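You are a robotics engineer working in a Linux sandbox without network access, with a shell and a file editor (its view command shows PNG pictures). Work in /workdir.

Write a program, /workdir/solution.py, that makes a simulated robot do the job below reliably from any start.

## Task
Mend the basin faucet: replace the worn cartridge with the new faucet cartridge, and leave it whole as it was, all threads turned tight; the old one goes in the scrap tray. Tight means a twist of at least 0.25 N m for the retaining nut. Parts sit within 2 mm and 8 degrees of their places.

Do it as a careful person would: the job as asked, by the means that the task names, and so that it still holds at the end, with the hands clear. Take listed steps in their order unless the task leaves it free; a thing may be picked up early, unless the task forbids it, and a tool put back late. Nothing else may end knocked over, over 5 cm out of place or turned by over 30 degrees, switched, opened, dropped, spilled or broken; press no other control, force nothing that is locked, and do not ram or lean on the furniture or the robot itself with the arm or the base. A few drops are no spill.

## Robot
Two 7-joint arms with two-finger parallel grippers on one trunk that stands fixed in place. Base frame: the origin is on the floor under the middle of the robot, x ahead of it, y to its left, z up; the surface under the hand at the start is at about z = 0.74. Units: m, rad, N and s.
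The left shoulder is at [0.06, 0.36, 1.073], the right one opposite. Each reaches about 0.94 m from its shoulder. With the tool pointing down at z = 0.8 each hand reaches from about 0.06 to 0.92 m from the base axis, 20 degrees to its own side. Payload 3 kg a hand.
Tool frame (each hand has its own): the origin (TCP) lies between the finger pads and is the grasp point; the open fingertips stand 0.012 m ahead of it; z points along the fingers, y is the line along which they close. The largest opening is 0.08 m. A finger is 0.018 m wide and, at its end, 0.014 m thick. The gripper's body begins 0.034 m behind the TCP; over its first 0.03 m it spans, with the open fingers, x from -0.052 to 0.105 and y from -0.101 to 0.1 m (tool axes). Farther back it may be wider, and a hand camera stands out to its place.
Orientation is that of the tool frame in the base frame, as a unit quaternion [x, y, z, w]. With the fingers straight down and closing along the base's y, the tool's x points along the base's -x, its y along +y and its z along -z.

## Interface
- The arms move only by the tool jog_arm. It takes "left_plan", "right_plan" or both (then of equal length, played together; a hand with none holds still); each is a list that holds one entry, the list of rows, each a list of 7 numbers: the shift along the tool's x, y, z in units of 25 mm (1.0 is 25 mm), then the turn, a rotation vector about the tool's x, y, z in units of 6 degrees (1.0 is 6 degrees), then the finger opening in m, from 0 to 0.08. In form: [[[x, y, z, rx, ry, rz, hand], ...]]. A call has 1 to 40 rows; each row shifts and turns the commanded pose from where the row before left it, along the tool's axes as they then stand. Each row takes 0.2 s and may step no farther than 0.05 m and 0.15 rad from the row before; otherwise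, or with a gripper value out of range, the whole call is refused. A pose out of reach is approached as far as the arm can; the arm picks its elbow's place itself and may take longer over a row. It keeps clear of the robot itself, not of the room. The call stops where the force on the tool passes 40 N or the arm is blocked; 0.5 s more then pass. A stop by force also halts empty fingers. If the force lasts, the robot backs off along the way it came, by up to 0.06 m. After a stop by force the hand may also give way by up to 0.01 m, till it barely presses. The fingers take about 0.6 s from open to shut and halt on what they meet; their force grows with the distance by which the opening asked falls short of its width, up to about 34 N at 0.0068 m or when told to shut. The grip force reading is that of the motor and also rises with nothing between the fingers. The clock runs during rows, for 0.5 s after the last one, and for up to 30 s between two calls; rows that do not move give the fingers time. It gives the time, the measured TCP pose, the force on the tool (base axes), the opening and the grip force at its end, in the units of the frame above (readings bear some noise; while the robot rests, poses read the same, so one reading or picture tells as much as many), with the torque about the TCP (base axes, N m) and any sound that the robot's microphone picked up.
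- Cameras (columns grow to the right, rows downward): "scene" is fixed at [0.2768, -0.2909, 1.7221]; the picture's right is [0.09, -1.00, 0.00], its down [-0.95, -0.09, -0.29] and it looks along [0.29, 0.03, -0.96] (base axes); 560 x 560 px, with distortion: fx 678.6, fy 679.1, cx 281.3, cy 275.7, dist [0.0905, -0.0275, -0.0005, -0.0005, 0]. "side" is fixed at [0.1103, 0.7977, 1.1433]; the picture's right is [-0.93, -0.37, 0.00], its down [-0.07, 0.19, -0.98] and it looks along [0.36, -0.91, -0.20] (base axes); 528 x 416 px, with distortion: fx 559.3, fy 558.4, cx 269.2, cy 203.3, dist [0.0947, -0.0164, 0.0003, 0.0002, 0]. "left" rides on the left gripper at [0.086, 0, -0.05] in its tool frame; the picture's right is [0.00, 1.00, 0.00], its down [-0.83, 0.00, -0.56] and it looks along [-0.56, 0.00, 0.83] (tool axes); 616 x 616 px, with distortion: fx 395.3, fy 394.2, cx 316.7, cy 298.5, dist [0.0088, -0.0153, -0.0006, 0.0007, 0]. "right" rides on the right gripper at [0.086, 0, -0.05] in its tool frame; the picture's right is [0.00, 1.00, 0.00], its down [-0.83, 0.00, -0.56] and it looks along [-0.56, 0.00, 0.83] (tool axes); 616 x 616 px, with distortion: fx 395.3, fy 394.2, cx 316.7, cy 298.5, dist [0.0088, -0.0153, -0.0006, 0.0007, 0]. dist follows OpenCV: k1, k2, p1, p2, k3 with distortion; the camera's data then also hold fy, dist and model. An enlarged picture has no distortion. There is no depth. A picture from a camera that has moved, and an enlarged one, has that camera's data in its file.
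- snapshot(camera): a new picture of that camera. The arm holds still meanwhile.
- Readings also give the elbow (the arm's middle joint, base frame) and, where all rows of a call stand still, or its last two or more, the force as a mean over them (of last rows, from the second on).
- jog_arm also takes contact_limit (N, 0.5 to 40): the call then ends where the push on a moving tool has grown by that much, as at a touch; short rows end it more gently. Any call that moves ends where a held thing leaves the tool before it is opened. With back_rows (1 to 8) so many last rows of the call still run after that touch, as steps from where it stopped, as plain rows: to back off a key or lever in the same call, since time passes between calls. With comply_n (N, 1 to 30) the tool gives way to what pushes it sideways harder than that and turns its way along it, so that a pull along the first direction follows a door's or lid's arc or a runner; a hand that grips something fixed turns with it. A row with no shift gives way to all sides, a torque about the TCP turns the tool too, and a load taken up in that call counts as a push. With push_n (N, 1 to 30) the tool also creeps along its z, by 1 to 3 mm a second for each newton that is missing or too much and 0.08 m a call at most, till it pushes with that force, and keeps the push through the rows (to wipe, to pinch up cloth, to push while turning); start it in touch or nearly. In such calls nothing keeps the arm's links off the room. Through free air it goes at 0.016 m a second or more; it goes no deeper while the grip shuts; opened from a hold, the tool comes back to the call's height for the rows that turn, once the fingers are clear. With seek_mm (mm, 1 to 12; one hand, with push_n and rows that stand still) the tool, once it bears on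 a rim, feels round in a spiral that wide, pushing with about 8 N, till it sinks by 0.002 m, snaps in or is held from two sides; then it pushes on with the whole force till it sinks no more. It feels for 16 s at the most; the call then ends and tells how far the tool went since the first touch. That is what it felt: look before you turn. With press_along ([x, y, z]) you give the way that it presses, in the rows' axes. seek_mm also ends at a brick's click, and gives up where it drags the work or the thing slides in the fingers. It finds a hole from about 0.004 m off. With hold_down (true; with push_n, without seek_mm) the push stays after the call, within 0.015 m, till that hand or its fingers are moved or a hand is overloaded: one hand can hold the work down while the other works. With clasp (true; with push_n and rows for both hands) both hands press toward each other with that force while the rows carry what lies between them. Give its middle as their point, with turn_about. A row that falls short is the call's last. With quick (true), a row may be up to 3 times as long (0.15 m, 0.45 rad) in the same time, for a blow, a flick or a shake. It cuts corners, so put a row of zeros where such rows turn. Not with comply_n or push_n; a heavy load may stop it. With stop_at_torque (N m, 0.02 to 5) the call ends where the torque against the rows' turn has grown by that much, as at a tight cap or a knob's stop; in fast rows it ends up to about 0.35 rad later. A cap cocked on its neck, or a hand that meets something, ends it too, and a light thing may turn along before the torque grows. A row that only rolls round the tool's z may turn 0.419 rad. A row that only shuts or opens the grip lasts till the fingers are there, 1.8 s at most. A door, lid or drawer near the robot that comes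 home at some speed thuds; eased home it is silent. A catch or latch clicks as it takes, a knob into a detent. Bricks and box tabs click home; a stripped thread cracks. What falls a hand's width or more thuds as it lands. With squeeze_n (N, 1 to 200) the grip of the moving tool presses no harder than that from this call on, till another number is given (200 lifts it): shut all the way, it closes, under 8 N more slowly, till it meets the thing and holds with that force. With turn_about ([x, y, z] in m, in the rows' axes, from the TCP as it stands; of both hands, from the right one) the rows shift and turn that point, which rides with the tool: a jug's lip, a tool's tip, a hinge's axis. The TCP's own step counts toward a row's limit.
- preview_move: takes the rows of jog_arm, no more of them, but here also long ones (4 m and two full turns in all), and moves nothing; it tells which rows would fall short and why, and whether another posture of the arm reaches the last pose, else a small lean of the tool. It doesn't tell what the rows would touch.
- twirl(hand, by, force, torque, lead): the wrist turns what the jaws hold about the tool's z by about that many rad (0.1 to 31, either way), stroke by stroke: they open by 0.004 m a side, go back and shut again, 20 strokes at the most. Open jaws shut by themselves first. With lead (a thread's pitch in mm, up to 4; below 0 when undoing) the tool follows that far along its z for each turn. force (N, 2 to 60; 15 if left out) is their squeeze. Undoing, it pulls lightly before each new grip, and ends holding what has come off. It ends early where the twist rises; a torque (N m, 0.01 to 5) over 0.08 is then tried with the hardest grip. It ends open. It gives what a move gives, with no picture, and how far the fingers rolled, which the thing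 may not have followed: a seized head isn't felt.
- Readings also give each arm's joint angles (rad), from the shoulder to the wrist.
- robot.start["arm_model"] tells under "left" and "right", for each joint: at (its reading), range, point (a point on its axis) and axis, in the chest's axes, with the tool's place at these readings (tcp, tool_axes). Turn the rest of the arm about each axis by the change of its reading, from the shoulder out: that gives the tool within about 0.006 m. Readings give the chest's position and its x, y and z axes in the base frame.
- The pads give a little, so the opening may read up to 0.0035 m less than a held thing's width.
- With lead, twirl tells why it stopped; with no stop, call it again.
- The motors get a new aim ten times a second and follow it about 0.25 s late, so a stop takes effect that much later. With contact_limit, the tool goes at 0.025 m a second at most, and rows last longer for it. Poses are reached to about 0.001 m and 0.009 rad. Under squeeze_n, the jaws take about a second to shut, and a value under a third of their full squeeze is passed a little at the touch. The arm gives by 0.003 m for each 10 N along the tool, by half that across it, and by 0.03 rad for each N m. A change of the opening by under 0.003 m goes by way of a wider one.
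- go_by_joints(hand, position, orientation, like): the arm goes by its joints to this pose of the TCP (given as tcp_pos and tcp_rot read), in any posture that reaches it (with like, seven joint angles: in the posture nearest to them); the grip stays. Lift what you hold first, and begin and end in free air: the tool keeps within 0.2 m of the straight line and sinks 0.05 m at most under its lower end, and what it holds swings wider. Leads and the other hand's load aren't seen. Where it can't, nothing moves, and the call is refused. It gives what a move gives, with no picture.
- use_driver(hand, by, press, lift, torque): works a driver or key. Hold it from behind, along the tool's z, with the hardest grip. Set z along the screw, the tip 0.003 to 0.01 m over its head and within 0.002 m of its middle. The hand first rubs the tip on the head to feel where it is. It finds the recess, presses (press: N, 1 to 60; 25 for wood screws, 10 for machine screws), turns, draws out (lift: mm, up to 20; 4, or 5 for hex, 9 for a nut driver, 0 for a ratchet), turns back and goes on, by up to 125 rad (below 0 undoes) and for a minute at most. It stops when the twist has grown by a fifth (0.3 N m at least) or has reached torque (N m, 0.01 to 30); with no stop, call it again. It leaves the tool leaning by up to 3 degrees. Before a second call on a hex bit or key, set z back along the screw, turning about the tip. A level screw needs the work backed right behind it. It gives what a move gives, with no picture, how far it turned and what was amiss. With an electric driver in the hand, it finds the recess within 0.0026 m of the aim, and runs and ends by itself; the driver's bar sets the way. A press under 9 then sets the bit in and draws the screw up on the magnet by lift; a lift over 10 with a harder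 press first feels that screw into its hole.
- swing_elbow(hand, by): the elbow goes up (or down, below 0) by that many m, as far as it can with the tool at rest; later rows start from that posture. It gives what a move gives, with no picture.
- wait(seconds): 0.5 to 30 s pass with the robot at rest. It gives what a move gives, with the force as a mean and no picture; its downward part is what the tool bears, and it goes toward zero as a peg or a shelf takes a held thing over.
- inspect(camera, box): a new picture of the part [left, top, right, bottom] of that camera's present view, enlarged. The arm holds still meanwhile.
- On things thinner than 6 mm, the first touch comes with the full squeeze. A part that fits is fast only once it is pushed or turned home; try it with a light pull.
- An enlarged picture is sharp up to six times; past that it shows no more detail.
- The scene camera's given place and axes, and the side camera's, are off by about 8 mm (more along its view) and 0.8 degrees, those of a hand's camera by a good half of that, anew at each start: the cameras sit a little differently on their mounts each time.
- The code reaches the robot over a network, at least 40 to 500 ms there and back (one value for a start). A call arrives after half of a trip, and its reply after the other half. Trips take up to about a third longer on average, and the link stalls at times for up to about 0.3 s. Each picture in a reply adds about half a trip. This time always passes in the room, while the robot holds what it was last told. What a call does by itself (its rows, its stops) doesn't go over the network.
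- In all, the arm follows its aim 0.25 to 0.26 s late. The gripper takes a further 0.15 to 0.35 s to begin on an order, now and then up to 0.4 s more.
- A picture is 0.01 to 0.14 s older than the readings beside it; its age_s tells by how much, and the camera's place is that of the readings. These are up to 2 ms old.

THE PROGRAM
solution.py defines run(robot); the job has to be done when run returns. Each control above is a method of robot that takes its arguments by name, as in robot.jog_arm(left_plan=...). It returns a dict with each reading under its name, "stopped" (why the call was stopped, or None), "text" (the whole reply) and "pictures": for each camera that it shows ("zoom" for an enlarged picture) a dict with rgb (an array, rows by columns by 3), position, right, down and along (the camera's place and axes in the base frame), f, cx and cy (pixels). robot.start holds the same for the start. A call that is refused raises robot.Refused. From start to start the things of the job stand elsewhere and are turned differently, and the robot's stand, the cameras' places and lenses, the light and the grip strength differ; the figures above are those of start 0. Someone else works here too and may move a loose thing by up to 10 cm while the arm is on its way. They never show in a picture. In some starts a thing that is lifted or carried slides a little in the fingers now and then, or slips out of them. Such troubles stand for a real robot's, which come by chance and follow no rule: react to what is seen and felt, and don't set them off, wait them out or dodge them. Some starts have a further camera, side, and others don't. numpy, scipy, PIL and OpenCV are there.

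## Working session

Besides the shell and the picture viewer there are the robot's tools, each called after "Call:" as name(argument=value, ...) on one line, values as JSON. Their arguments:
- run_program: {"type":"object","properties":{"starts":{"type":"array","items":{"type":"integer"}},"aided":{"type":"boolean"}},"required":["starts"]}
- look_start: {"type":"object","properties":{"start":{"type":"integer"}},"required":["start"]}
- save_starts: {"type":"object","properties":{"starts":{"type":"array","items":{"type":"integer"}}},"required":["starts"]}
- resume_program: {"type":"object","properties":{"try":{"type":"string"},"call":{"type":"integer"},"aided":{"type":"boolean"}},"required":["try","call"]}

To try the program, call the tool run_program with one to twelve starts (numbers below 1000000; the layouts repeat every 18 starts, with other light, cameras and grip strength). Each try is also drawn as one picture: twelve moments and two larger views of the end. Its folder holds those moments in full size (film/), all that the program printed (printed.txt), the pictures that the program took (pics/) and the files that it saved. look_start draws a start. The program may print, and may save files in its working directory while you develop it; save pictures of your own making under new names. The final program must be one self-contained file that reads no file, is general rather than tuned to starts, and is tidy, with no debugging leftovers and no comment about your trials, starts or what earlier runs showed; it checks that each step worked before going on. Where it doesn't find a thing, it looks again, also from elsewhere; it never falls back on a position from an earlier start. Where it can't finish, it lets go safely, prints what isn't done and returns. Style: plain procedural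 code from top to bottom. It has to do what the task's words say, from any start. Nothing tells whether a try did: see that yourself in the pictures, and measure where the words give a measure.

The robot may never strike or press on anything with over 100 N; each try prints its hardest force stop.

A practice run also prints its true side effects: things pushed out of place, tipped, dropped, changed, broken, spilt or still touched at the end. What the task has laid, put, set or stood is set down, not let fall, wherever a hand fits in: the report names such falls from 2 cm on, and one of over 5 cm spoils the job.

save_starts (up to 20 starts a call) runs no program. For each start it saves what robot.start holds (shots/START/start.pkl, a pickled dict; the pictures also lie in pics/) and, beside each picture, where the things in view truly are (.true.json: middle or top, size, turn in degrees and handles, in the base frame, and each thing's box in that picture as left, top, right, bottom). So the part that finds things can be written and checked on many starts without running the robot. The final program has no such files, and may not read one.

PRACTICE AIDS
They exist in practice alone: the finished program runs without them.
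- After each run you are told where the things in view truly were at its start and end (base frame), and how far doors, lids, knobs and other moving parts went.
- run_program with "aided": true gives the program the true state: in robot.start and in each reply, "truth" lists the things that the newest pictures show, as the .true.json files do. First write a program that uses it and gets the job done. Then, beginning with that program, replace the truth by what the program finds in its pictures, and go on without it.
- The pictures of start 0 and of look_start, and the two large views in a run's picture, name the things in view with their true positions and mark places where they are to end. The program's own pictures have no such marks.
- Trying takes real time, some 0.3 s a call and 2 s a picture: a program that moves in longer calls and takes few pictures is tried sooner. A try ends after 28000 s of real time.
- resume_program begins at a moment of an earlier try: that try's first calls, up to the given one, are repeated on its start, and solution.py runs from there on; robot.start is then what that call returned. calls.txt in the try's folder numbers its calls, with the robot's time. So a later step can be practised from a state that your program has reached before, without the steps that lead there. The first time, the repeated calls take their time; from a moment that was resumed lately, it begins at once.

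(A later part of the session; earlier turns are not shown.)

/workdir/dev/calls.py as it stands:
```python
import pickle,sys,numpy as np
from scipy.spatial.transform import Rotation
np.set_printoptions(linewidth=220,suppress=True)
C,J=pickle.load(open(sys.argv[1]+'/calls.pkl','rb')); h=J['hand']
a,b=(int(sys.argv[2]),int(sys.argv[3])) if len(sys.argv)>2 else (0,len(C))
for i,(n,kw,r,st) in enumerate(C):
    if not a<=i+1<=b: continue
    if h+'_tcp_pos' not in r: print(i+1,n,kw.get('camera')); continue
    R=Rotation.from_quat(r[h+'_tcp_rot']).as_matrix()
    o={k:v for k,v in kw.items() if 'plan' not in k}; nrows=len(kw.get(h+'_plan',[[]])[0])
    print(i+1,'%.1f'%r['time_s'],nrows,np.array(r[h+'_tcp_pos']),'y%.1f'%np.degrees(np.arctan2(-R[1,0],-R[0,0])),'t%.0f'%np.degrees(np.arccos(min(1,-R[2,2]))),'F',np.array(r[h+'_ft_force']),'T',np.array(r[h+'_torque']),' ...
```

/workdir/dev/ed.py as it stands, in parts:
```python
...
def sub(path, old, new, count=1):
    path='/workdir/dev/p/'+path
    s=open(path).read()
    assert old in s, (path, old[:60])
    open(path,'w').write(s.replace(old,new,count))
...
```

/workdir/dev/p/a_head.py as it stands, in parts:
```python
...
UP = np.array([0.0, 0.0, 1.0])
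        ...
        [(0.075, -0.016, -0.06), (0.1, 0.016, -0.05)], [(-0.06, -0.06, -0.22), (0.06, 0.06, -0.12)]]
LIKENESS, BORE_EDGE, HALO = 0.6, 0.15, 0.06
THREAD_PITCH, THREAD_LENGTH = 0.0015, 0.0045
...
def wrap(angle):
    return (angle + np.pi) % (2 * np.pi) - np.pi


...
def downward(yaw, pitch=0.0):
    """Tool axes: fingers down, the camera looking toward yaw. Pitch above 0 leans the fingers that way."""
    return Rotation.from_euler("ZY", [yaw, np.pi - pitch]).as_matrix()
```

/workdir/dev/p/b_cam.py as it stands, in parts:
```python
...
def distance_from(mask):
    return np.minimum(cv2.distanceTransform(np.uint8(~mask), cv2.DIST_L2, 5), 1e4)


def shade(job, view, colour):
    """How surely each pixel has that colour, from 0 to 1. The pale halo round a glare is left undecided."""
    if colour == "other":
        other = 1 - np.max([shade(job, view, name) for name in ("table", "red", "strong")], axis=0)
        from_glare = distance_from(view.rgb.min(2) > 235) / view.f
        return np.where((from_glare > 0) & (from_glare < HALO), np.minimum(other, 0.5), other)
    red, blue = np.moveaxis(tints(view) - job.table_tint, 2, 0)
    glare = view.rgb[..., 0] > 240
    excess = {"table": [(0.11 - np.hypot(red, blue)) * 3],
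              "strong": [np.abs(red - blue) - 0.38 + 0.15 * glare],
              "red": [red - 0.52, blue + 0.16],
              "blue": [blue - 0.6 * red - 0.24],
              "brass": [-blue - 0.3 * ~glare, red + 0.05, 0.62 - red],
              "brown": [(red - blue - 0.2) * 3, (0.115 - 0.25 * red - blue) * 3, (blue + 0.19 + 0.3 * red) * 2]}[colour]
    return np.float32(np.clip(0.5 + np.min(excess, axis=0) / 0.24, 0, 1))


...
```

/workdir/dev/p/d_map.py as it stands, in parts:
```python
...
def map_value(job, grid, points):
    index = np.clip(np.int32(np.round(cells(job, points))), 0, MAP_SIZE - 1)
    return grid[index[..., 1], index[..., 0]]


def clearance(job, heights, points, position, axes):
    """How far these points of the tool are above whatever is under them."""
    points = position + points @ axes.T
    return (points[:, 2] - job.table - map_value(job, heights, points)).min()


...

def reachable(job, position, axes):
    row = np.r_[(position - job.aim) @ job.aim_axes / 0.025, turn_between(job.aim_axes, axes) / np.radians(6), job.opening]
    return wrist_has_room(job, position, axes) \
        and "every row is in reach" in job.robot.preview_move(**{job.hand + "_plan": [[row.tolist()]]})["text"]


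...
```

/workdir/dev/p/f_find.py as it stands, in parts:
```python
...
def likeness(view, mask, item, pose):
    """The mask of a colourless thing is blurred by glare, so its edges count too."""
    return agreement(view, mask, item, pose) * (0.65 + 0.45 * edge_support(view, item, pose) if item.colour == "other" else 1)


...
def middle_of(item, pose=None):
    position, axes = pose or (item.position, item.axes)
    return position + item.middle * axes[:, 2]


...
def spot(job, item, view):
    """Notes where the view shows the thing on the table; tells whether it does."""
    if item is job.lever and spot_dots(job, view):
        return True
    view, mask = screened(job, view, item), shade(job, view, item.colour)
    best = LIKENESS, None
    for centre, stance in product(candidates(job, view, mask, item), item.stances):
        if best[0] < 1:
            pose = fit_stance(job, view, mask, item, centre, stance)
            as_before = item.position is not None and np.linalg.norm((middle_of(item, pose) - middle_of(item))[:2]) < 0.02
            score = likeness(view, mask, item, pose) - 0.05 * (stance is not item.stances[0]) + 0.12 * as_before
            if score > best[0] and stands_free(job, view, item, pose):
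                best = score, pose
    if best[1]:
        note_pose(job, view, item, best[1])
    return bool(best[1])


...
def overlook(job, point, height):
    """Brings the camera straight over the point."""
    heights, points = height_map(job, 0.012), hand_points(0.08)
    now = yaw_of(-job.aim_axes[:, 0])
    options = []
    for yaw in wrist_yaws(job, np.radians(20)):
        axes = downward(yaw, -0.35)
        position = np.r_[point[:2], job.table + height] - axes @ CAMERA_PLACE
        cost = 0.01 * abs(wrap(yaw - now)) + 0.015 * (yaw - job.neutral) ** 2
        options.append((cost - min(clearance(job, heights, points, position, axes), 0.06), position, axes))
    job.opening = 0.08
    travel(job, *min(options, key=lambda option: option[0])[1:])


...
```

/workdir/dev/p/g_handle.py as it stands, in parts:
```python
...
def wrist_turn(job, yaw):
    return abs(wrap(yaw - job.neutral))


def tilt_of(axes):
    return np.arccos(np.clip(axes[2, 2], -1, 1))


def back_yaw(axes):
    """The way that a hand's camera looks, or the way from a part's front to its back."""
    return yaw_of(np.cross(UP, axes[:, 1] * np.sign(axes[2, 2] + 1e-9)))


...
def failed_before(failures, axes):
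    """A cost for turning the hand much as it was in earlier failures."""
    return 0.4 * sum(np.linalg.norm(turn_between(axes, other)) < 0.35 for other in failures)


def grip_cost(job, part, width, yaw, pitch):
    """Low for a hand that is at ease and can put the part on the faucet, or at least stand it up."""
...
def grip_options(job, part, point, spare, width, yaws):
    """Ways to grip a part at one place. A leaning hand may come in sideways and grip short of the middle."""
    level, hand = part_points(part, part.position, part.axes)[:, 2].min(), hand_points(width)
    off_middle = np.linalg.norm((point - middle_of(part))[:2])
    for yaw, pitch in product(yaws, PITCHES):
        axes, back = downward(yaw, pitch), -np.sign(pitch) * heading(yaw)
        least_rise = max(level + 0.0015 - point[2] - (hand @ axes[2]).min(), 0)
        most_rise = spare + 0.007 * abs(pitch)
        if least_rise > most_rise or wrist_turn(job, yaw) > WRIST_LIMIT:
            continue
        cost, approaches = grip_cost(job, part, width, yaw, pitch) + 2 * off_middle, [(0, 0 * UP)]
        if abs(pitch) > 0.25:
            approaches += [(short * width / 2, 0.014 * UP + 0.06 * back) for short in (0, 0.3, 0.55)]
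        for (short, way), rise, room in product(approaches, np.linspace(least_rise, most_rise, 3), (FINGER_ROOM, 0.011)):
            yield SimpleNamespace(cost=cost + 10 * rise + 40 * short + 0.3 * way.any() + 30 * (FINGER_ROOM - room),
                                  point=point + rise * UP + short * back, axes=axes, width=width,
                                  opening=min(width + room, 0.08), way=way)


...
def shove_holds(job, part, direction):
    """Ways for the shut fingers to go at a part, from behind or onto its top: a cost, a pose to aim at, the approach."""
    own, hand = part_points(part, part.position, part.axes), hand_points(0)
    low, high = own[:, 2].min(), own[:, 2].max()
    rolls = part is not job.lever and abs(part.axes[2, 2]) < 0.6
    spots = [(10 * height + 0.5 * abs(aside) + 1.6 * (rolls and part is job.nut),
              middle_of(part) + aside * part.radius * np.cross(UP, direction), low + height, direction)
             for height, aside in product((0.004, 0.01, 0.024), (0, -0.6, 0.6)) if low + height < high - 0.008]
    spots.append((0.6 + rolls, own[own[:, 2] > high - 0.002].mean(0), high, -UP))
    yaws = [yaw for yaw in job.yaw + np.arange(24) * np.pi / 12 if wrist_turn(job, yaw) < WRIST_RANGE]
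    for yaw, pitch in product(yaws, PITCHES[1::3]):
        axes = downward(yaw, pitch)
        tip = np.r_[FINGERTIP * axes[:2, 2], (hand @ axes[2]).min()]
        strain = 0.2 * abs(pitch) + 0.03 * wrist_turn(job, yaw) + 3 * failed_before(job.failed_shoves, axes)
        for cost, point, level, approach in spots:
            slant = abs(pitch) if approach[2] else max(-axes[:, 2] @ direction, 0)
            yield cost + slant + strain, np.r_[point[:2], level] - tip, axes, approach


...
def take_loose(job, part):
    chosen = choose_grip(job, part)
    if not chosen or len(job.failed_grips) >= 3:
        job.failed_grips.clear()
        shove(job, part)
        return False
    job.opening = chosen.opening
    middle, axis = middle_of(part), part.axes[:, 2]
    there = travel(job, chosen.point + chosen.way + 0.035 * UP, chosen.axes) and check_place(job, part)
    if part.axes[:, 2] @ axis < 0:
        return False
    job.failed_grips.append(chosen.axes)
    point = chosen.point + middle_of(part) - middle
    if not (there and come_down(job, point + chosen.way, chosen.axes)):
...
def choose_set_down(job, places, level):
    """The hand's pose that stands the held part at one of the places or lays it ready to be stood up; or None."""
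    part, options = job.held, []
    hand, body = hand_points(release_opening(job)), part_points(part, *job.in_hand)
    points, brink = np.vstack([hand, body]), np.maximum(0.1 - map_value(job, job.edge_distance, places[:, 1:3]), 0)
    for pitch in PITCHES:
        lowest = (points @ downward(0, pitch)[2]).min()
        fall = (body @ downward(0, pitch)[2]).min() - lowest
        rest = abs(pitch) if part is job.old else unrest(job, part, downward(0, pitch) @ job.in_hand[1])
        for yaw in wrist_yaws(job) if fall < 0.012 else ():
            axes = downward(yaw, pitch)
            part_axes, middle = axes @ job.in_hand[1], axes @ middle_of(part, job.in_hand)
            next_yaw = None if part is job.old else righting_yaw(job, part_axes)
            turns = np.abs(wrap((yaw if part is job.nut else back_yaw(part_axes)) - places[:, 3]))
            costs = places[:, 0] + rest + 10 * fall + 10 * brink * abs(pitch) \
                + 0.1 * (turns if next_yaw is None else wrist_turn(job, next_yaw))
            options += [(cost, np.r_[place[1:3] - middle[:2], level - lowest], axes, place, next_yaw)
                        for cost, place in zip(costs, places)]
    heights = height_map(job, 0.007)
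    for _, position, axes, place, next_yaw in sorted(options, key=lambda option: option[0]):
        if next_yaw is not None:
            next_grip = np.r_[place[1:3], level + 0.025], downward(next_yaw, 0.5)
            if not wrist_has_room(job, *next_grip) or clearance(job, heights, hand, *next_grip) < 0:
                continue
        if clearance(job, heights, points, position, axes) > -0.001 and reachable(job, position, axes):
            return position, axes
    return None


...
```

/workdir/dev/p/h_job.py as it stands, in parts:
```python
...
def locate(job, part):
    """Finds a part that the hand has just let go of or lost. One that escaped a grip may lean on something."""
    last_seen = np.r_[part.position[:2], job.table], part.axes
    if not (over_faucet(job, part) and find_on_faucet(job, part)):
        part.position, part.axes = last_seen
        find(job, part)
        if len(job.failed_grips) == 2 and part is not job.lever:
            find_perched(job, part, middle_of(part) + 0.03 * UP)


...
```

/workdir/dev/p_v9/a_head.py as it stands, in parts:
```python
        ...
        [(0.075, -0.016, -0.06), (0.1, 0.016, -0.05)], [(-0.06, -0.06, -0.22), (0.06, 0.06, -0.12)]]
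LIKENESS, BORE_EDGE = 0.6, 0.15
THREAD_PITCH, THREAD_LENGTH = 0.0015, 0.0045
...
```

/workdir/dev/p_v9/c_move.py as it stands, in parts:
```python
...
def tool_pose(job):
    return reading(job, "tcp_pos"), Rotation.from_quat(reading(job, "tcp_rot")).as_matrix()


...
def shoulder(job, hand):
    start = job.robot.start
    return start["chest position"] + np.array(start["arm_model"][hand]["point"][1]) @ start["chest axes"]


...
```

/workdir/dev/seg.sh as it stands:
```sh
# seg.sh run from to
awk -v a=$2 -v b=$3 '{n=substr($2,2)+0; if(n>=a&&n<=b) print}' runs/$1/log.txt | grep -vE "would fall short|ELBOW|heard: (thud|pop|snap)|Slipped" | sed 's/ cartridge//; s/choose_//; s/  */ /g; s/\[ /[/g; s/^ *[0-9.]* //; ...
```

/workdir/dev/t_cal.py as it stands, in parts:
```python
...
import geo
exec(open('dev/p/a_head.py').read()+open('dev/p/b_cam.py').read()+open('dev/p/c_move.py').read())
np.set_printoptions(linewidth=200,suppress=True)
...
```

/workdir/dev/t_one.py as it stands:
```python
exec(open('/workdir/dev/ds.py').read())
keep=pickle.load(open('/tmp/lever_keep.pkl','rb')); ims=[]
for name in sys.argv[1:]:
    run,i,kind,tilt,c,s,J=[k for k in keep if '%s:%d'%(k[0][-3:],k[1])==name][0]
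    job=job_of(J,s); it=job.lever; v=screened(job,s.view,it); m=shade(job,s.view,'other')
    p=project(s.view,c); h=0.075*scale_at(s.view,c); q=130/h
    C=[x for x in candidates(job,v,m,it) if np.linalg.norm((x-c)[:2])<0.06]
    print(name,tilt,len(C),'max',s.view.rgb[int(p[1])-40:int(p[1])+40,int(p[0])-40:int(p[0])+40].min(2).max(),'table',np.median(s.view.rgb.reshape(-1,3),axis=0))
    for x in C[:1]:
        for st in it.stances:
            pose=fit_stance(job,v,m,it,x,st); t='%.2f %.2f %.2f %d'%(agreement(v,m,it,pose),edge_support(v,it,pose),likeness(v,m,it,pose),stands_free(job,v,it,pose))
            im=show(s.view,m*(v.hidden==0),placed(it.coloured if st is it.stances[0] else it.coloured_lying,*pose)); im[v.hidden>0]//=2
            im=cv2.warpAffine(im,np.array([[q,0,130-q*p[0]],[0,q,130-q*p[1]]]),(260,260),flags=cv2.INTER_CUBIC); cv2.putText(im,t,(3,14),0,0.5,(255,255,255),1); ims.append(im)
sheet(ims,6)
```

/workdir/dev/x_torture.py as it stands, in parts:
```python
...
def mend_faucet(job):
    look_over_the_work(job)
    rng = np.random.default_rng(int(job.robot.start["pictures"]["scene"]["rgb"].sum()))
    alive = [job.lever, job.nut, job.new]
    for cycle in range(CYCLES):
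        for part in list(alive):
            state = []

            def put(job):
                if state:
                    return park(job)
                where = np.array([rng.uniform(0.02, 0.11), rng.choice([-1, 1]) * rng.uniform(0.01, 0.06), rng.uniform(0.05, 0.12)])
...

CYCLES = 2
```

View /tmp/m.png

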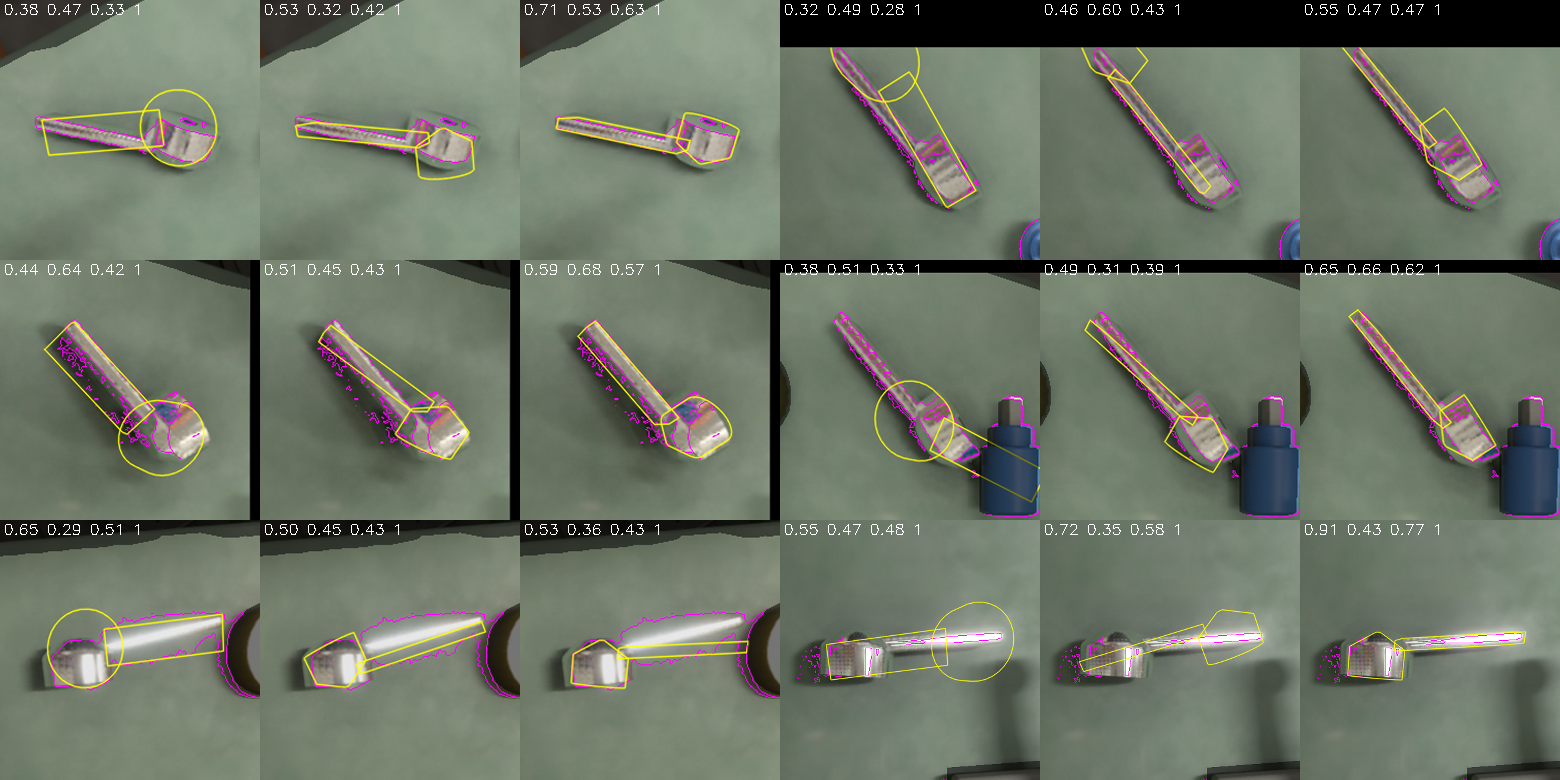

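```bash
cd /workdir && python - <<'E'
exec(open('dev/ed.py').read())
sub('b_cam.py','''        from_glare = distance_from(view.rgb.min(2) > 235) / view.f
        return np.where((from_glare > 0) & (from_glare < HALO), np.minimum(other, 0.5), other)
''','''        gleam = view.rgb.min(2) > 205
        halo = ~gleam & (cv2.GaussianBlur(np.float32(gleam), (0, 0), 0.02 * view.f) > 0.015)
        return np.where(halo, np.minimum(other, 0.5), other)
''')
sub('a_head.py','LIKENESS, BORE_EDGE, HALO = 0.6, 0.15, 0.06','LIKENESS, BORE_EDGE = 0.6, 0.15')
sub('f_find.py','(0.65 + 0.45 * edge_support','(0.7 + 0.7 * edge_support')
sub('f_find.py','        if best[0] < 1:\n','        if best[0] < 1 or item is job.lever:\n')
E
python dev/t_one.py 353:145 349:84 355:605 361:55 356:281 348:129 >/dev/null; python dev/calls.py runs/057_start348 93 103 j | grep -v None;  python dev/calls.py runs/057_start352 251 254 j| grep -v None; python dev/calls.py runs/057_start352 309 316 j| grep -v None; python dev/calls.py runs/057_start352 522 528 j| grep -v None; python dev/calls.py runs/057_start354 755 762 j| grep -v None
```

```text
94 188.1 0 [ 0.5024 -0.1549  0.923 ] y-24.3 t20 F [-0.8  0.9  0.6] T [0.   0.   0.01] w 0.0796 E [ 0.22 -0.43  1.34] [ 2.33 -0.44 -1.94  2.24 -0.18  0.99  0.95] {'hand': 'right', 'position': [0.5022442866827699, -0.15498072542016647, 0.9232406242477775], 'like': [2.3360299974331866, -0.4214606067972011, -1.950018055483598, 2.2421148605999903, -0.16374204646715193, 0.9873960915385269, 0.9322608059696899], 'orientation': [0.20598232944236125, 0.9629624656269822, 0.03623967284780785, -0.17018006893577614]} 
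95 192.3 19 [ 0.448  -0.1305  0.8705] y26.3 t34 F [ 1.  -1.4 -0.8] T [ 0.09 -0.01  0.05] w 0.0637 E [ 0.22 -0.44  1.35] [ 2.21 -0.45 -1.87  2.59 -2.2   0.36  1.86]  stopped in row 17 (right hand): the arm was blocked (forearm on someth
96 194.6 6 [ 0.4436 -0.1246  0.8742] y27.2 t34 F [-0.7  0.1  0.2] T [ 0.01  0.03 -0.01] w 0.0637 E [ 0.21 -0.43  1.35] [ 2.23 -0.4  -1.87  2.59 -2.19  0.33  1.88] {'contact_limit': 12} stopped in row 3 (right hand): the arm was blocked (forearm on somethi
97 198.2 21 [ 0.4431 -0.123   0.8826] y2.2 t10 F [0.3 0.  1. ] T [-0.04  0.02  0.  ] w 0.0637 E [ 0.21 -0.43  1.36] [ 2.16 -0.42 -1.75  2.6  -0.98  0.46  1.21] {'contact_limit': 8} stopped in row 12 (right hand): the arm was blocked (forearm on someth
98 201.8 10 [ 0.4455 -0.1233  0.867 ] y26.8 t35 F [ 0.2  0.6 -0.6] T [ 0.01 -0.03  0.  ] w 0.0637 E [ 0.22 -0.43  1.35] [ 2.27 -0.43 -1.91  2.58 -2.22  0.35  1.9 ]  stopped in row 9 (right hand): the arm was blocked (forearm on somethi
99 203.2 6 [ 0.444  -0.1227  0.8723] y27.0 t35 F [-1.1 -0.5  0.5] T [ 0.   -0.03 -0.01] w 0.0637 E [ 0.22 -0.44  1.35] [ 2.21 -0.46 -1.85  2.6  -2.18  0.38  1.84] {'contact_limit': 12} stopped in row 4 (right hand): the arm was blocked (forearm on somethi
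100 205.3 11 [ 0.4442 -0.1198  0.8749] y25.0 t33 F [-1.1  0.9  0.5] T [ 0.   -0.06 -0.01] w 0.0637 E [ 0.21 -0.43  1.35] [ 2.24 -0.41 -1.87  2.59 -2.08  0.34  1.81] {'contact_limit': 8} stopped in row 3 (right hand): the arm was blocked (forearm on somethi
101 206.5 0 [ 0.4437 -0.1193  0.8748] y25.2 t33 F [0.6 0.  0.1] T [-0.02 -0.03 -0.01] w 0.0637 E [ 0.22 -0.44  1.34] [ 2.2  -0.46 -1.83  2.6  -2.07  0.38  1.77] {'hand': 'right', 'position': [0.4442, -0.1198, 0.8749], 'like': [2.5661751580805467, -0.2086879516974444, -2.1731262061042314, 2.5329086449726916, -2.190421290293248, 0.15735687055466382, 2.0597648868232987], 'orientation': [-0.20609740404055274, 0.937443046533971, 0.05502600593315727, 0.27513002966578637]} stopped (right hand): the arm was blocked (forearm on something outsid
102 209.7 14 [ 0.464  -0.1185  0.9232] y22.1 t17 F [ 0.2  0.3 -0.5] T [ 0.01 -0.01  0.02] w 0.0797 E [ 0.18 -0.43  1.37] [ 1.97 -0.37 -1.54  2.59 -1.02  0.44  0.91]  stopped in row 9 (right hand): the arm was blocked; the commanded pose
103 211.5 6 [ 0.4648 -0.1176  0.9389] y22.3 t17 F [ 0.5 -0.1 -0.4] T [ 0.    0.   -0.04] w 0.0797 E [ 0.18 -0.45  1.37] [ 1.88 -0.41 -1.44  2.59 -1.    0.5   0.88] {'contact_limit': 12} 
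251 688.7 8 [ 0.3878 -0.2768  0.7814] y-0.0 t17 F [ 0.4 -0.2  0.2] T [-0.02  0.03 -0.03] w 0.0 E [ 0.22 -0.43  1.35] [-0.73  0.35  0.72  2.71 -2.16  0.25  2.07] {'contact_limit': 12} stopped in row 3 (right hand): the arm was blocked (forearm on somethi
252 690.6 0 [ 0.3871 -0.2637  0.7821] y0.2 t17 F [ 0.4 -0.4  0.9] T [ 0.01  0.   -0.02] w 0.0 E [ 0.22 -0.43  1.35] [-0.72  0.36  0.75  2.71 -2.12  0.28  2.06] {'hand': 'right', 'position': [0.3878, -0.2768, 0.7814], 'like': [-1.0374019317356855, 0.4654513153795342, 0.9765104588983049, 2.7471837341199703, -2.0868157220224126, 0.3814063895075416, 1.8972904821270962], 'orientation': [-3.882923376561789e-19, 0.988987637731792, 8.248424096155521e-21, 0.14799815003468678]} stopped (right hand): the arm was blocked (forearm on something outsid
253 693.5 16 [ 0.3913 -0.2776  0.9237] y-0.3 t16 F [ 0.4  0.3 -0.5] T [ 0.02 -0.02 -0.01] w 0.0801 E [ 0.02 -0.43  1.39] [ 0.57 -0.46 -0.5   3.02 -0.78  0.33  0.8 ]  stopped in row 9 (right hand): the arm was blocked (forearm on somethi
254 695.8 6 [ 0.3889 -0.2777  0.9243] y-0.1 t16 F [ 0.6  0.3 -0.3] T [0.   0.   0.02] w 0.0801 E [ 0.02 -0.42  1.39] [ 0.5  -0.46 -0.39  3.03 -0.68  0.32  0.74] {'contact_limit': 12} stopped in row 3 (right hand): the arm was blocked (forearm on somethi
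309 855.7 9 [ 0.3453 -0.2691  0.7992] y-29.9 t0 F [-0.5  0.3 -0.6] T [-0.02  0.01 -0.04] w 0.0 E [ 0.15 -0.31  1.38] [ 0.92  0.08 -0.48  2.99  0.43  0.09  0.53] {'contact_limit': 12} 
310 856.9 0 [ 0.3455 -0.269   0.7993] y-30.0 t0 F [-0.1 -0.2  1.1] T [ 0.04 -0.02  0.02] w 0.0 E [ 0.15 -0.3   1.38] [ 1.    0.08 -0.55  2.99  0.5   0.09  0.48] {'hand': 'right', 'position': [0.34551, -0.26903, 0.7999000000000002], 'like': [1.069336250942847, 0.08999810095625224, -0.5977573830207209, 2.9838379992907322, 0.5481931042785286, 0.09688998171334023, 0.44960348478322504], 'orientation': [0.2586893833797773, 0.9659605597158668, -3.6296508475326675e-17, 1.0877633885464993e-17]} 
311 858.6 15 [ 0.3388 -0.2663  0.8622] y-29.0 t2 F [ 1.1 -1.9 -2.2] T [0.25 0.08 0.03] w 0.0794 E [ 0.08 -0.44  1.39] [ 0.98 -0.34 -0.85  3.01 -0.66  0.47  1.27]  stopped in row 5 (right hand): the arm was blocked (forearm on somethi
312 862.9 6 [ 0.3368 -0.272   0.8651] y-28.5 t3 F [-0.1 -0.6  0.7] T [0.   0.04 0.03] w 0.0794 E [ 0.07 -0.43  1.4 ] [ 0.81 -0.34 -0.64  3.02 -0.55  0.48  1.2 ] {'contact_limit': 12} stopped in row 5 (right hand): the arm was blocked (forearm on somethi
313 864.0 4 [ 0.3366 -0.2712  0.871 ] y-28.7 t2 F [-0.1 -0.8  0.4] T [0.03 0.01 0.04] w 0.0794 E [ 0.06 -0.44  1.39] [ 0.82 -0.38 -0.67  3.03 -0.56  0.5   1.2 ] {'contact_limit': 8} stopped in row 3 (right hand): the arm was blocked (forearm on somethi
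314 865.0 0 [ 0.3366 -0.2713  0.8709] y-28.8 t2 F [0.1 0.  0.8] T [0.05 0.01 0.03] w 0.0794 E [ 0.05 -0.43  1.39] [ 0.76 -0.36 -0.6   3.03 -0.5   0.48  1.16] {'hand': 'right', 'position': [0.3366, -0.2712, 0.871], 'like': [0.7629490149101033, -0.36053613974000454, -0.5943686873886934, 3.0331131587310174, -0.5048474007705759, 0.48096228793786505, 1.1587248685955034], 'orientation': [0.24790544210731494, 0.9686305379112423, -0.016993518208969167, -0.0029988561545239703]} 
315 866.1 13 [ 0.3363 -0.2707  0.8806] y-28.8 t2 F [-0.4  0.8  0.1] T [ 0.01 -0.01  0.01] w 0.0794 E [ 0.05 -0.43  1.39] [ 0.75 -0.41 -0.58  3.03 -0.5   0.53  1.16]  stopped in row 3 (right hand): the arm was blocked (forearm on somethi
316 867.2 6 [ 0.3347 -0.2699  0.8823] y-28.4 t2 F [-0.2 -0.4 -0.2] T [-0.01  0.    0.  ] w 0.0794 E [ 0.04 -0.44  1.39] [ 0.75 -0.42 -0.57  3.03 -0.5   0.55  1.16] {'contact_limit': 12} stopped in row 3 (right hand): the arm was blocked (forearm on somethi
523 1422.5 0 [ 0.4622 -0.236   0.9236] y-24.9 t20 F [-0.8  0.1  0.6] T [0.02 0.01 0.03] w 0.0798 E [ 0.15 -0.37  1.39] [ 1.85 -0.1  -1.63  2.45  0.14  0.96  0.58] {'hand': 'right', 'position': [0.46246959387618264, -0.23597088286778434, 0.9236078611898025], 'like': [1.8619829466329763, -0.05941459092143702, -1.637268567044396, 2.4451595535652713, 0.19289298826547596, 0.9748242664378338, 0.5350101154586334], 'orientation': [0.21175349076562336, 0.9616068469538074, 0.038141866925379575, -0.1703464969630324]} 
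524 1424.8 23 [ 0.4481 -0.2287  0.9234] y1.7 t12 F [-0.1  0.   0. ] T [0.01 0.01 0.02] w 0.0569 E [ 0.13 -0.44  1.38] [ 1.49 -0.3  -1.26  2.6  -0.16  0.77  0.37]  stopped in row 7 (right hand): the arm was blocked (forearm on somethi
525 1426.8 6 [ 0.447  -0.2272  0.9269] y2.0 t12 F [-0.7 -0.5  0.5] T [-0.01  0.   -0.01] w 0.0569 E [ 0.13 -0.43  1.39] [ 1.43 -0.28 -1.18  2.6  -0.13  0.78  0.35] {'contact_limit': 12} stopped in row 4 (right hand): the arm was blocked (forearm on somethi
526 1429.4 10 [ 0.4472 -0.2266  0.9427] y-25.0 t20 F [ 0.4 -0.2  0. ] T [-0.02  0.01  0.  ] w 0.0569 E [ 0.13 -0.4   1.39] [ 1.42 -0.17 -1.17  2.48  0.09  1.    0.66] {'contact_limit': 8} 
527 1431.1 0 [ 0.4471 -0.227   0.9423] y-25.0 t20 F [-0.3 -1.1  0.4] T [-0.01  0.01 -0.01] w 0.0569 E [ 0.12 -0.36  1.39] [ 0.97 -0.09 -0.72  2.48  0.19  1.01  0.57] {'hand': 'right', 'position': [0.44706, -0.22702, 0.9421400000000001], 'like': [1.0127628417965908, -0.08002928765619219, -0.7612063736458393, 2.476973536556017, 0.19767744453972722, 1.0120149109591898, 0.5670449385963694], 'orientation': [0.2121435045921567, 0.961497257462134, 0.03780209708676904, -0.1705554420357059]} 
528 1433.8 22 [ 0.4248 -0.2166  0.9407] y31.5 t14 F [-0.3 -0.4  0.8] T [0.03 0.05 0.02] w 0.0569 E [ 0.08 -0.44  1.39] [ 1.01 -0.36 -0.75  2.79 -0.04  0.54 -0.25]  stopped in row 11 (right hand): the arm was blocked (forearm on someth
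757 1309.1 0 [ 0.4014 -0.4133  0.7707] y15.7 t23 F [-0.2  0.9 -0.4] T [-0.03  0.04 -0.02] w 0.0375 E [ 0.23 -0.42  1.35] [ 2.6  -0.33 -2.76  2.59  2.65  0.13 -3.12] {'hand': 'right', 'position': [0.4019117560822529, -0.41329739790684467, 0.7711452764612559], 'like': [2.731185695176087, -0.3115717058770031, -2.860319372916847, 2.611179277212613, 2.5628372838826885, 0.15610250296192024, -2.985411746136546], 'orientation': [-0.1350300490674524, 0.970778748807338, 0.029644105452485817, 0.19615487178457325]} 
758 1310.5 28 [ 0.4049 -0.4082  0.7753] y23.8 t23 F [-0.7  0.9  0.4] T [0.02 0.03 0.  ] w 0.0375 E [ 0.22 -0.43  1.35] [ 2.52 -0.33 -2.65  2.6   2.49  0.1  -3.08] {'contact_limit': 8} stopped in row 4 (right hand): the arm was blocked (forearm on somethi
759 1312.1 4 [ 0.404  -0.4083  0.7853] y23.7 t23 F [0.  1.  0.1] T [ 0.02 -0.01 -0.01] w 0.0375 E [ 0.21 -0.42  1.36] [ 2.47 -0.3  -2.59  2.61  2.45  0.09 -3.02] {'contact_limit': 12} 
760 snapshot right
761 1313.7 0 [ 0.4049 -0.4084  0.7852] y23.7 t23 F [-0.1 -1.  -1.3] T [0.02 0.04 0.02] w 0.0375 E [ 0.21 -0.43  1.36] [ 2.47 -0.3  -2.59  2.61  2.45  0.08 -3.02] {'hand': 'right', 'position': [0.40463, -0.40823, 0.7852999999999999], 'like': [2.7582875562174753, -0.2476095882511348, -2.8282590285915306, 2.6540195143243115, 2.2943734068741652, 0.1514416259328516, -2.7857375441176626], 'orientation': [-0.2016246777441154, 0.9596417016810102, 0.03998507090337544, 0.191928340336202]} 
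762 1315.1 28 [ 0.405  -0.406   0.7927] y27.8 t23 F [-0.2  0.8 -1.1] T [-0.03  0.02  0.04] w 0.0375 E [ 0.21 -0.43  1.36] [ 2.37 -0.29 -2.47  2.63  2.31  0.06 -2.94] {'contact_limit': 8} stopped in row 3 (right hand): the arm was blocked (forearm on somethi
```

View /tmp/m.png

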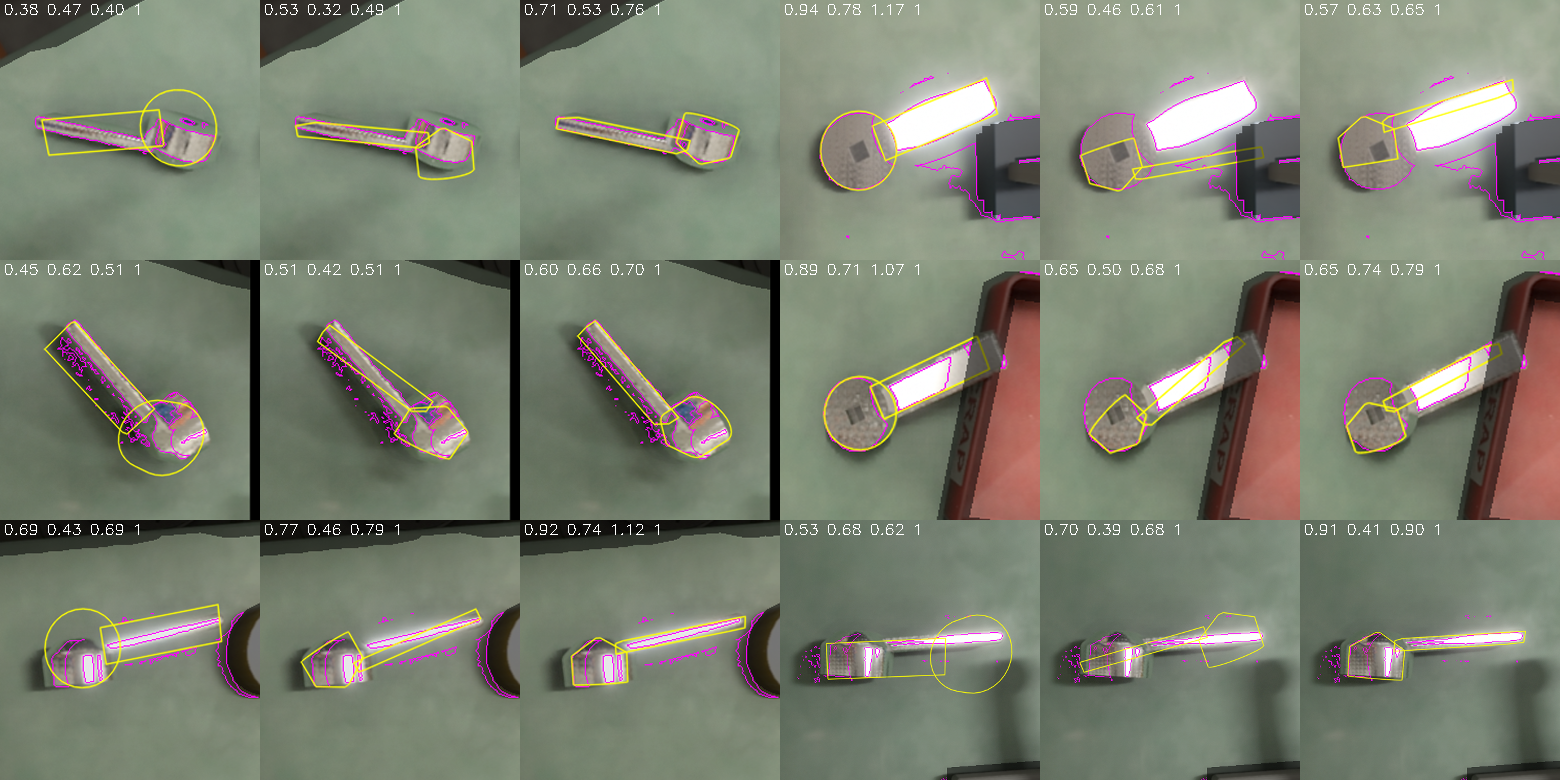

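```bash
cd /workdir && sh dev/seg.sh 057_start352 40 135 140 | grep -E "shove|find lever|grip"; sh dev/seg.sh 057_start354 395 457 140 | grep -E "shove|find nut|grip"; python dev/calls.py runs/057_start352 52 62 | grep -vE "None|snapshot|inspect|like" | cut -c1-62,110-200;  python dev/calls.py runs/057_start354 420 432 | grep -vE "None|snapshot|inspect|like" | cut -c1-62,110-200
```

```text
#56 find lever at [64.7 -59. 0.6] y8 t0 ERR [-0.3 0.5 0.2] y-0.1 T0
#56 grip NONE
#56 grip NONE
#57 shove at [0.146 -0.048 0.048] yaw -15 pitch 0 way [0.025 -0.025 0. ] TOP
#72 find lever at [63.9 -58.7 0.2] y8 t0 ERR [-0.4 0.2 -0.2] y-0.4 T0
#72 grip NONE
#72 grip NONE
#74 shove at [0.064 -0.094 0.016] yaw -75 pitch 0 way [-0. 0.02 0. ] 
#93 find lever at [64.8 -43. -0. ] y-6 t0 ERR [-0.5 0.1 -0.4] y-0.5 T0
#93 grip NONE
#93 grip NONE
#94 shove at [0.146 -0.052 0.047] yaw -15 pitch 0 way [0.039 -0.039 0. ] TOP
#109 find lever at [64. -42.5 0.2] y-6 t0 ERR [0.2 -0.5 -0.2] y-0.5 T0
#109 grip NONE
#109 grip NONE
#110 shove at [0.146 -0.052 0.048] yaw -15 pitch 0 way [0.039 -0.039 0. ] TOP
#125 find lever at [63.6 -42.2 0.4] y-6 t0 ERR [-0.3 0.2 0. ] y-0.4 T0
#125 grip NONE
#125 grip NONE
#127 shove at [0.145 -0.051 0.048] yaw -15 pitch 0 way [0.042 0.102 0. ] TOP
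#396 find nut at [2. 151.4 0. ] y-149 t0 ERR [0.8 0.9 -0.1] y-124.7 T0
#397 grip yaw 0 pitch 0 way 0 cost 0.04
#425 find nut at [50.5 -50.1 0. ] y169 t0 ERR [2. 0.5 -14.1] y-145.6 T37
#425 grip NONE
#425 grip NONE
#426 shove at [0.051 -0.054 0.043] yaw -75 pitch 17 way [-0.031 -0.074 0. ] TOP
#433 find nut at [60.9 -51. 0. ] y-151 t0 ERR [-2.5 0.4 -12.1] y-98.7 T30
#433 grip NONE
#433 grip NONE
#434 shove at [0.061 -0.054 0.043] yaw 90 pitch -17 way [-0.031 -0.074 0. ] TOP
#441 find nut at [61.5 -50.8 0. ] y-66 t0 ERR [-3.1 0.3 -12.1] y-15.6 T30
#441 grip NONE
#441 grip NONE
#442 shove at [0.06 -0.057 0.044] yaw 75 pitch -34 way [-0.031 -0.074 0. ] TOP
#449 find nut at [63.3 -49.8 0. ] y-102 t0 ERR [-3.9 0.3 -11.1] y-50.3 T28
#449 grip NONE
#449 grip NONE
#450 shove at [0.059 -0.058 0.043] yaw 60 pitch -52 way [-0.039 -0.039 0. ] TOP
#457 find nut at [69.2 -45.5 0. ] y-137 t0 ERR [-3.7 1. -10.1] y-83.4 T24
#457 grip NONE
#457 grip NONE
#457 !! shove GiveUp("the fingers can't get at the nut")
54 82.9 17 [ 0.475  -0.2612  0.8531] y8.0 t0 F [-0.6  0.3 -0.1.38]  
58 118.3 10 [ 0.394  -0.2734  0.8279] y-15.1 t0 F [-0.4 -0.4  .39]  
59 121.3 12 [ 0.3937 -0.2725  0.7884] y-15.1 t0 F [ 0.4 -0.1  .37] {'contact_limit': 5} 
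60 122.9 5 [ 0.3941 -0.2721  0.7805] y-15.1 t0 F [-0.4 -0.3  0 1.36] {'contact_limit': 3} 
61 125.3 9 [ 0.3689 -0.2478  0.7708] y-15.2 t1 F [ 1.1 -1.5  5 1.36] {'push_n': 5, 'press_along': [1.2246467991473532e-16, 0.0, 0.9999999999999999]} 
62 127.6 9 [ 0.3702 -0.2471  0.8086] y-15.2 t0 F [-0.5 -0.4  0 1.38] {'contact_limit': 12} 
422 839.0 15 [ 0.562  -0.252   0.9233] y16.2 t20 F [0.2 0.  0.1.31]  
427 885.8 21 [ 0.486  -0.2539  0.8312] y-75.1 t17 F [ 0.7  0.9-0.07  1.22]  
428 888.6 13 [ 0.4875 -0.2603  0.7996] y-75.1 t17 F [-0.9  0.1-0.06  1.21] {'contact_limit': 5} stopped in row 11 (right hand): the force on the tool cha
429 891.0 8 [ 0.4843 -0.2499  0.8378] y-75.1 t17 F [ 1.  -0.1 7  1.23] {'contact_limit': 12} 
430 894.8 15 [ 0.5368 -0.3143  0.9222] y-43.9 t20 F [ 0.2  0.121  1.33]  
```

```bash
cd /workdir && python - <<'E'
exec(open('dev/ed.py').read())
sub('g_handle.py','''    spots.append((0.6 + rolls, own[own[:, 2] > high - 0.002].mean(0), high, -UP))
''','''    spots.append((0.6 + rolls, own[own[:, 2] > high - 0.002].mean(0), high, -UP))
''')
sub('g_handle.py','''    low, high = own[:, 2].min(), own[:, 2].max()
''','''    own = own[np.linalg.norm((own - middle_of(part))[:, :2], axis=1) < part.radius + 0.002]
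    low, high = own[:, 2].min(), own[:, 2].max()
''')
sub('g_handle.py','''        job.failed_grips.clear()
        position, axes = tool_pose(job)
''','''        job.failed_grips, job.failed_shoves = [], []
        position, axes = tool_pose(job)
''')
sub('h_job.py','if len(job.failed_grips) == 2 and part','if (len(job.failed_grips) == 2 or job.failed_shoves) and part')
sub('h_job.py','One that escaped a grip may','One that escaped the fingers may')
sub('d_map.py','''def reachable(job''','''def cramp(job, places, axes):
    """A cost for leaning the wrist close to the shoulder at these places, which drives the elbow out."""
    hand, wrist = [np.linalg.norm(places - (shoulder(job, job.hand) + back * axes[:, 2])[:2], axis=-1) for back in (0, 0.2)]
    return 4 * np.maximum(np.minimum(hand, 0.44) - wrist, 0)


def reachable(job''')
sub('g_handle.py','''        cost, approaches = grip_cost(job, part, width, yaw, pitch) + 2 * off_middle, [(0, 0 * UP)]
''','''        cost = grip_cost(job, part, width, yaw, pitch) + 2 * off_middle + cramp(job, point[:2], axes)
        approaches = [(0, 0 * UP)]
''')
sub('g_handle.py','''0.03 * wrist_turn(job, yaw) + 3 * failed_before(job.failed_shoves, axes)
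''','''0.03 * wrist_turn(job, yaw) + cramp(job, part.position[:2], axes) \\
            + 3 * failed_before(job.failed_shoves, axes)
''')
sub('g_handle.py','''            turns = np.abs(wrap((yaw if part is job.nut else back_yaw(part_axes)) - places[:, 3]))
            costs = places[:, 0] + rest + 10 * fall + 10 * brink * abs(pitch) \\
                + 0.1 * (turns if next_yaw is None else wrist_turn(job, next_yaw))
''','''            costs = places[:, 0] + rest + 10 * fall + 10 * brink * abs(pitch) + cramp(job, places[:, 1:3], axes)
            if next_yaw is None:
                costs += 0.1 * np.abs(wrap((yaw if part is job.nut else back_yaw(part_axes)) - places[:, 3]))
            else:
                costs += 0.1 * wrist_turn(job, next_yaw) + cramp(job, places[:, 1:3], downward(next_yaw, 0.6))
''')
E
sh dev/seg.sh 057_start350 296 440 125 | grep -vE "check_place True|out of reach|NONE" | head -40; echo; sh dev/seg.sh 057_start356 36 131 125 | grep -vE "check_place True|out of reach|NONE"
```

```text
#303 find lever at [131.7 -179.5 -0.3] y-34 t0 ERR [0.1 -0.1 -0.8] y0.2 T0
#304 grip yaw -34 pitch 0 way 0 cost 0.09
#319 measure_held True lever at [47.4 27.9 136.3] y-26 t1 ERR [0.6 -0.1 -0.2] y-0.2 T0 inhand [-0.2 0.2 13.8]
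#320 DROP lever from [47. 28. 136.]
#321 LANDED [136. 238. 0.] yaw 33 tilt 0
#326 measure_lever FAILED
#326 find_on_faucet False lever at [0. 0. 124.] y0 t0 ERR [135.9 238.5 123.5] y-32.9 T0
#342 glide BUMP : the arm was blocked; the commanded pose is now the measured one
#346 glide BUMP : the arm was blocked; the commanded pose is now the measured one
#350 find lever at [136.7 237.8 0.3] y33 t0 ERR [-0.2 0.3 -0.2] y0.6 T0
#351 grip yaw 4 pitch -17 way 0 cost 1.17
#352 grip yaw 4 pitch -17 way 0 cost 1.17
#364 set_down [0.104 -0.136 0.016] yaw -45 pitch -17
#392 find lever at [-1.9 -497.2 21. ] y8 t90 ERR [145.6 842. 19.5] y86.8 T91

#41 measure_held True lever at [38.1 -46.1 127.8] y-32 t1 ERR [-0.1 -0.2 0.4] y-0.5 T1 inhand [0.3 0.3 4.4]
#42 DROP lever from [38. -46. 128.]
#43 LANDED [188. -2. -4.] yaw -167 tilt 175
#48 measure_lever FAILED
#48 find_on_faucet False lever at [0. 0. 124.] y-0 t0 ERR [188.4 -2.9 127.6] y166.8 T175
#61 find lever at [126.4 -16.4 25.7] y12 t176 ERR [62. 13.9 29.3] y178.6 T175
#63 grip yaw 102 pitch -34 way 1 cost 3.93
#73 set_down [0.094 0.137 0.027] yaw -4 pitch -34
#75 measure_held False lever at [95.2 135.7 48. ] y-93 t177 inhand [0.9 -0.4 2.1]
#82 find lever at [94.6 137.3 25.7] y-93 t176 ERR [-2.5 -62.8 29.3] y-179.9 T175
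#84 grip yaw -3 pitch -57 way 0 cost 2.54
#93 set_down [0.174 -0.207 0.022] yaw 106 pitch 34
#95 measure_held False lever at [172.9 -208.3 56.5] y17 t88 inhand [-0.4 -0.4 1. ]
#102 find lever at [184. -207.5 21. ] y-69 t90 ERR [30.8 25.3 21.6] y20.6 T93
#104 grip yaw -69 pitch 29 way 0 cost 1.26
#114 set_down [0.128 0.102 0.015] yaw -34 pitch -46
#117 measure_held False lever at [133.4 97.8 60.2] y47 t15 inhand [0.8 0.1 9.8]
#130 find lever at [134.9 102.4 0.1] y33 t0 ERR [-0.1 0.2 -0.3] y-0.2 T0
#131 grip yaw 33 pitch 0 way 0 cost 0.09
#131 bring DONE lever
#131 CYCLE OK lever 204 s
```

```bash
cd /workdir && python - <<'E'
exec(open('dev/ed.py').read())
sub('g_handle.py','downward(next_yaw, 0.5)','downward(next_yaw, 0.6)')
sub('g_handle.py','''        if clearance(job, heights, points, position, axes) > -0.001 and reachable(job, position, axes):
''','''        on_table = map_value(job, job.edge_distance, position + body @ axes.T).min() > 0.05 * tilt_of(-axes)
        if on_table and clearance(job, heights, points, position, axes) > -0.001 and reachable(job, position, axes):
''')
sub('f_find.py','''        cost = 0.01 * abs(wrap(yaw - now)) + 0.015 * (yaw - job.neutral) ** 2
''','''        aside = (position - 0.2 * axes[:, 2] - job.top) @ job.outward
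        cost = 0.01 * abs(wrap(yaw - now)) + 0.015 * (yaw - job.neutral) ** 2 + 0.6 * max(aside - 0.17, 0)
''')
E
sed 's/alive = \[job.lever, job.nut, job.new\]/alive = [job.lever]/; s/^CYCLES = 2/CYCLES = 3/' dev/x_torture.py > dev/x_lever.py; sh dev/mk.sh dev/x_lever.py; python dev/t_shove.py 10 11
```

```text
[('lever', [72, 87, 0]), ('nut', [150, 64, 0]), ('worn cartridge', [16, -189, 4]), ('new cartridge', [173, -125, 0])]
lever middle [73, -28, 21] axis [-0.84  0.54  0.  ]
   shove from [33, -35, 39] yaw 90 pitch -34  way [110.  -0.] (2+5 s)
   grip cost 2.27 way 0 (0 s)
```

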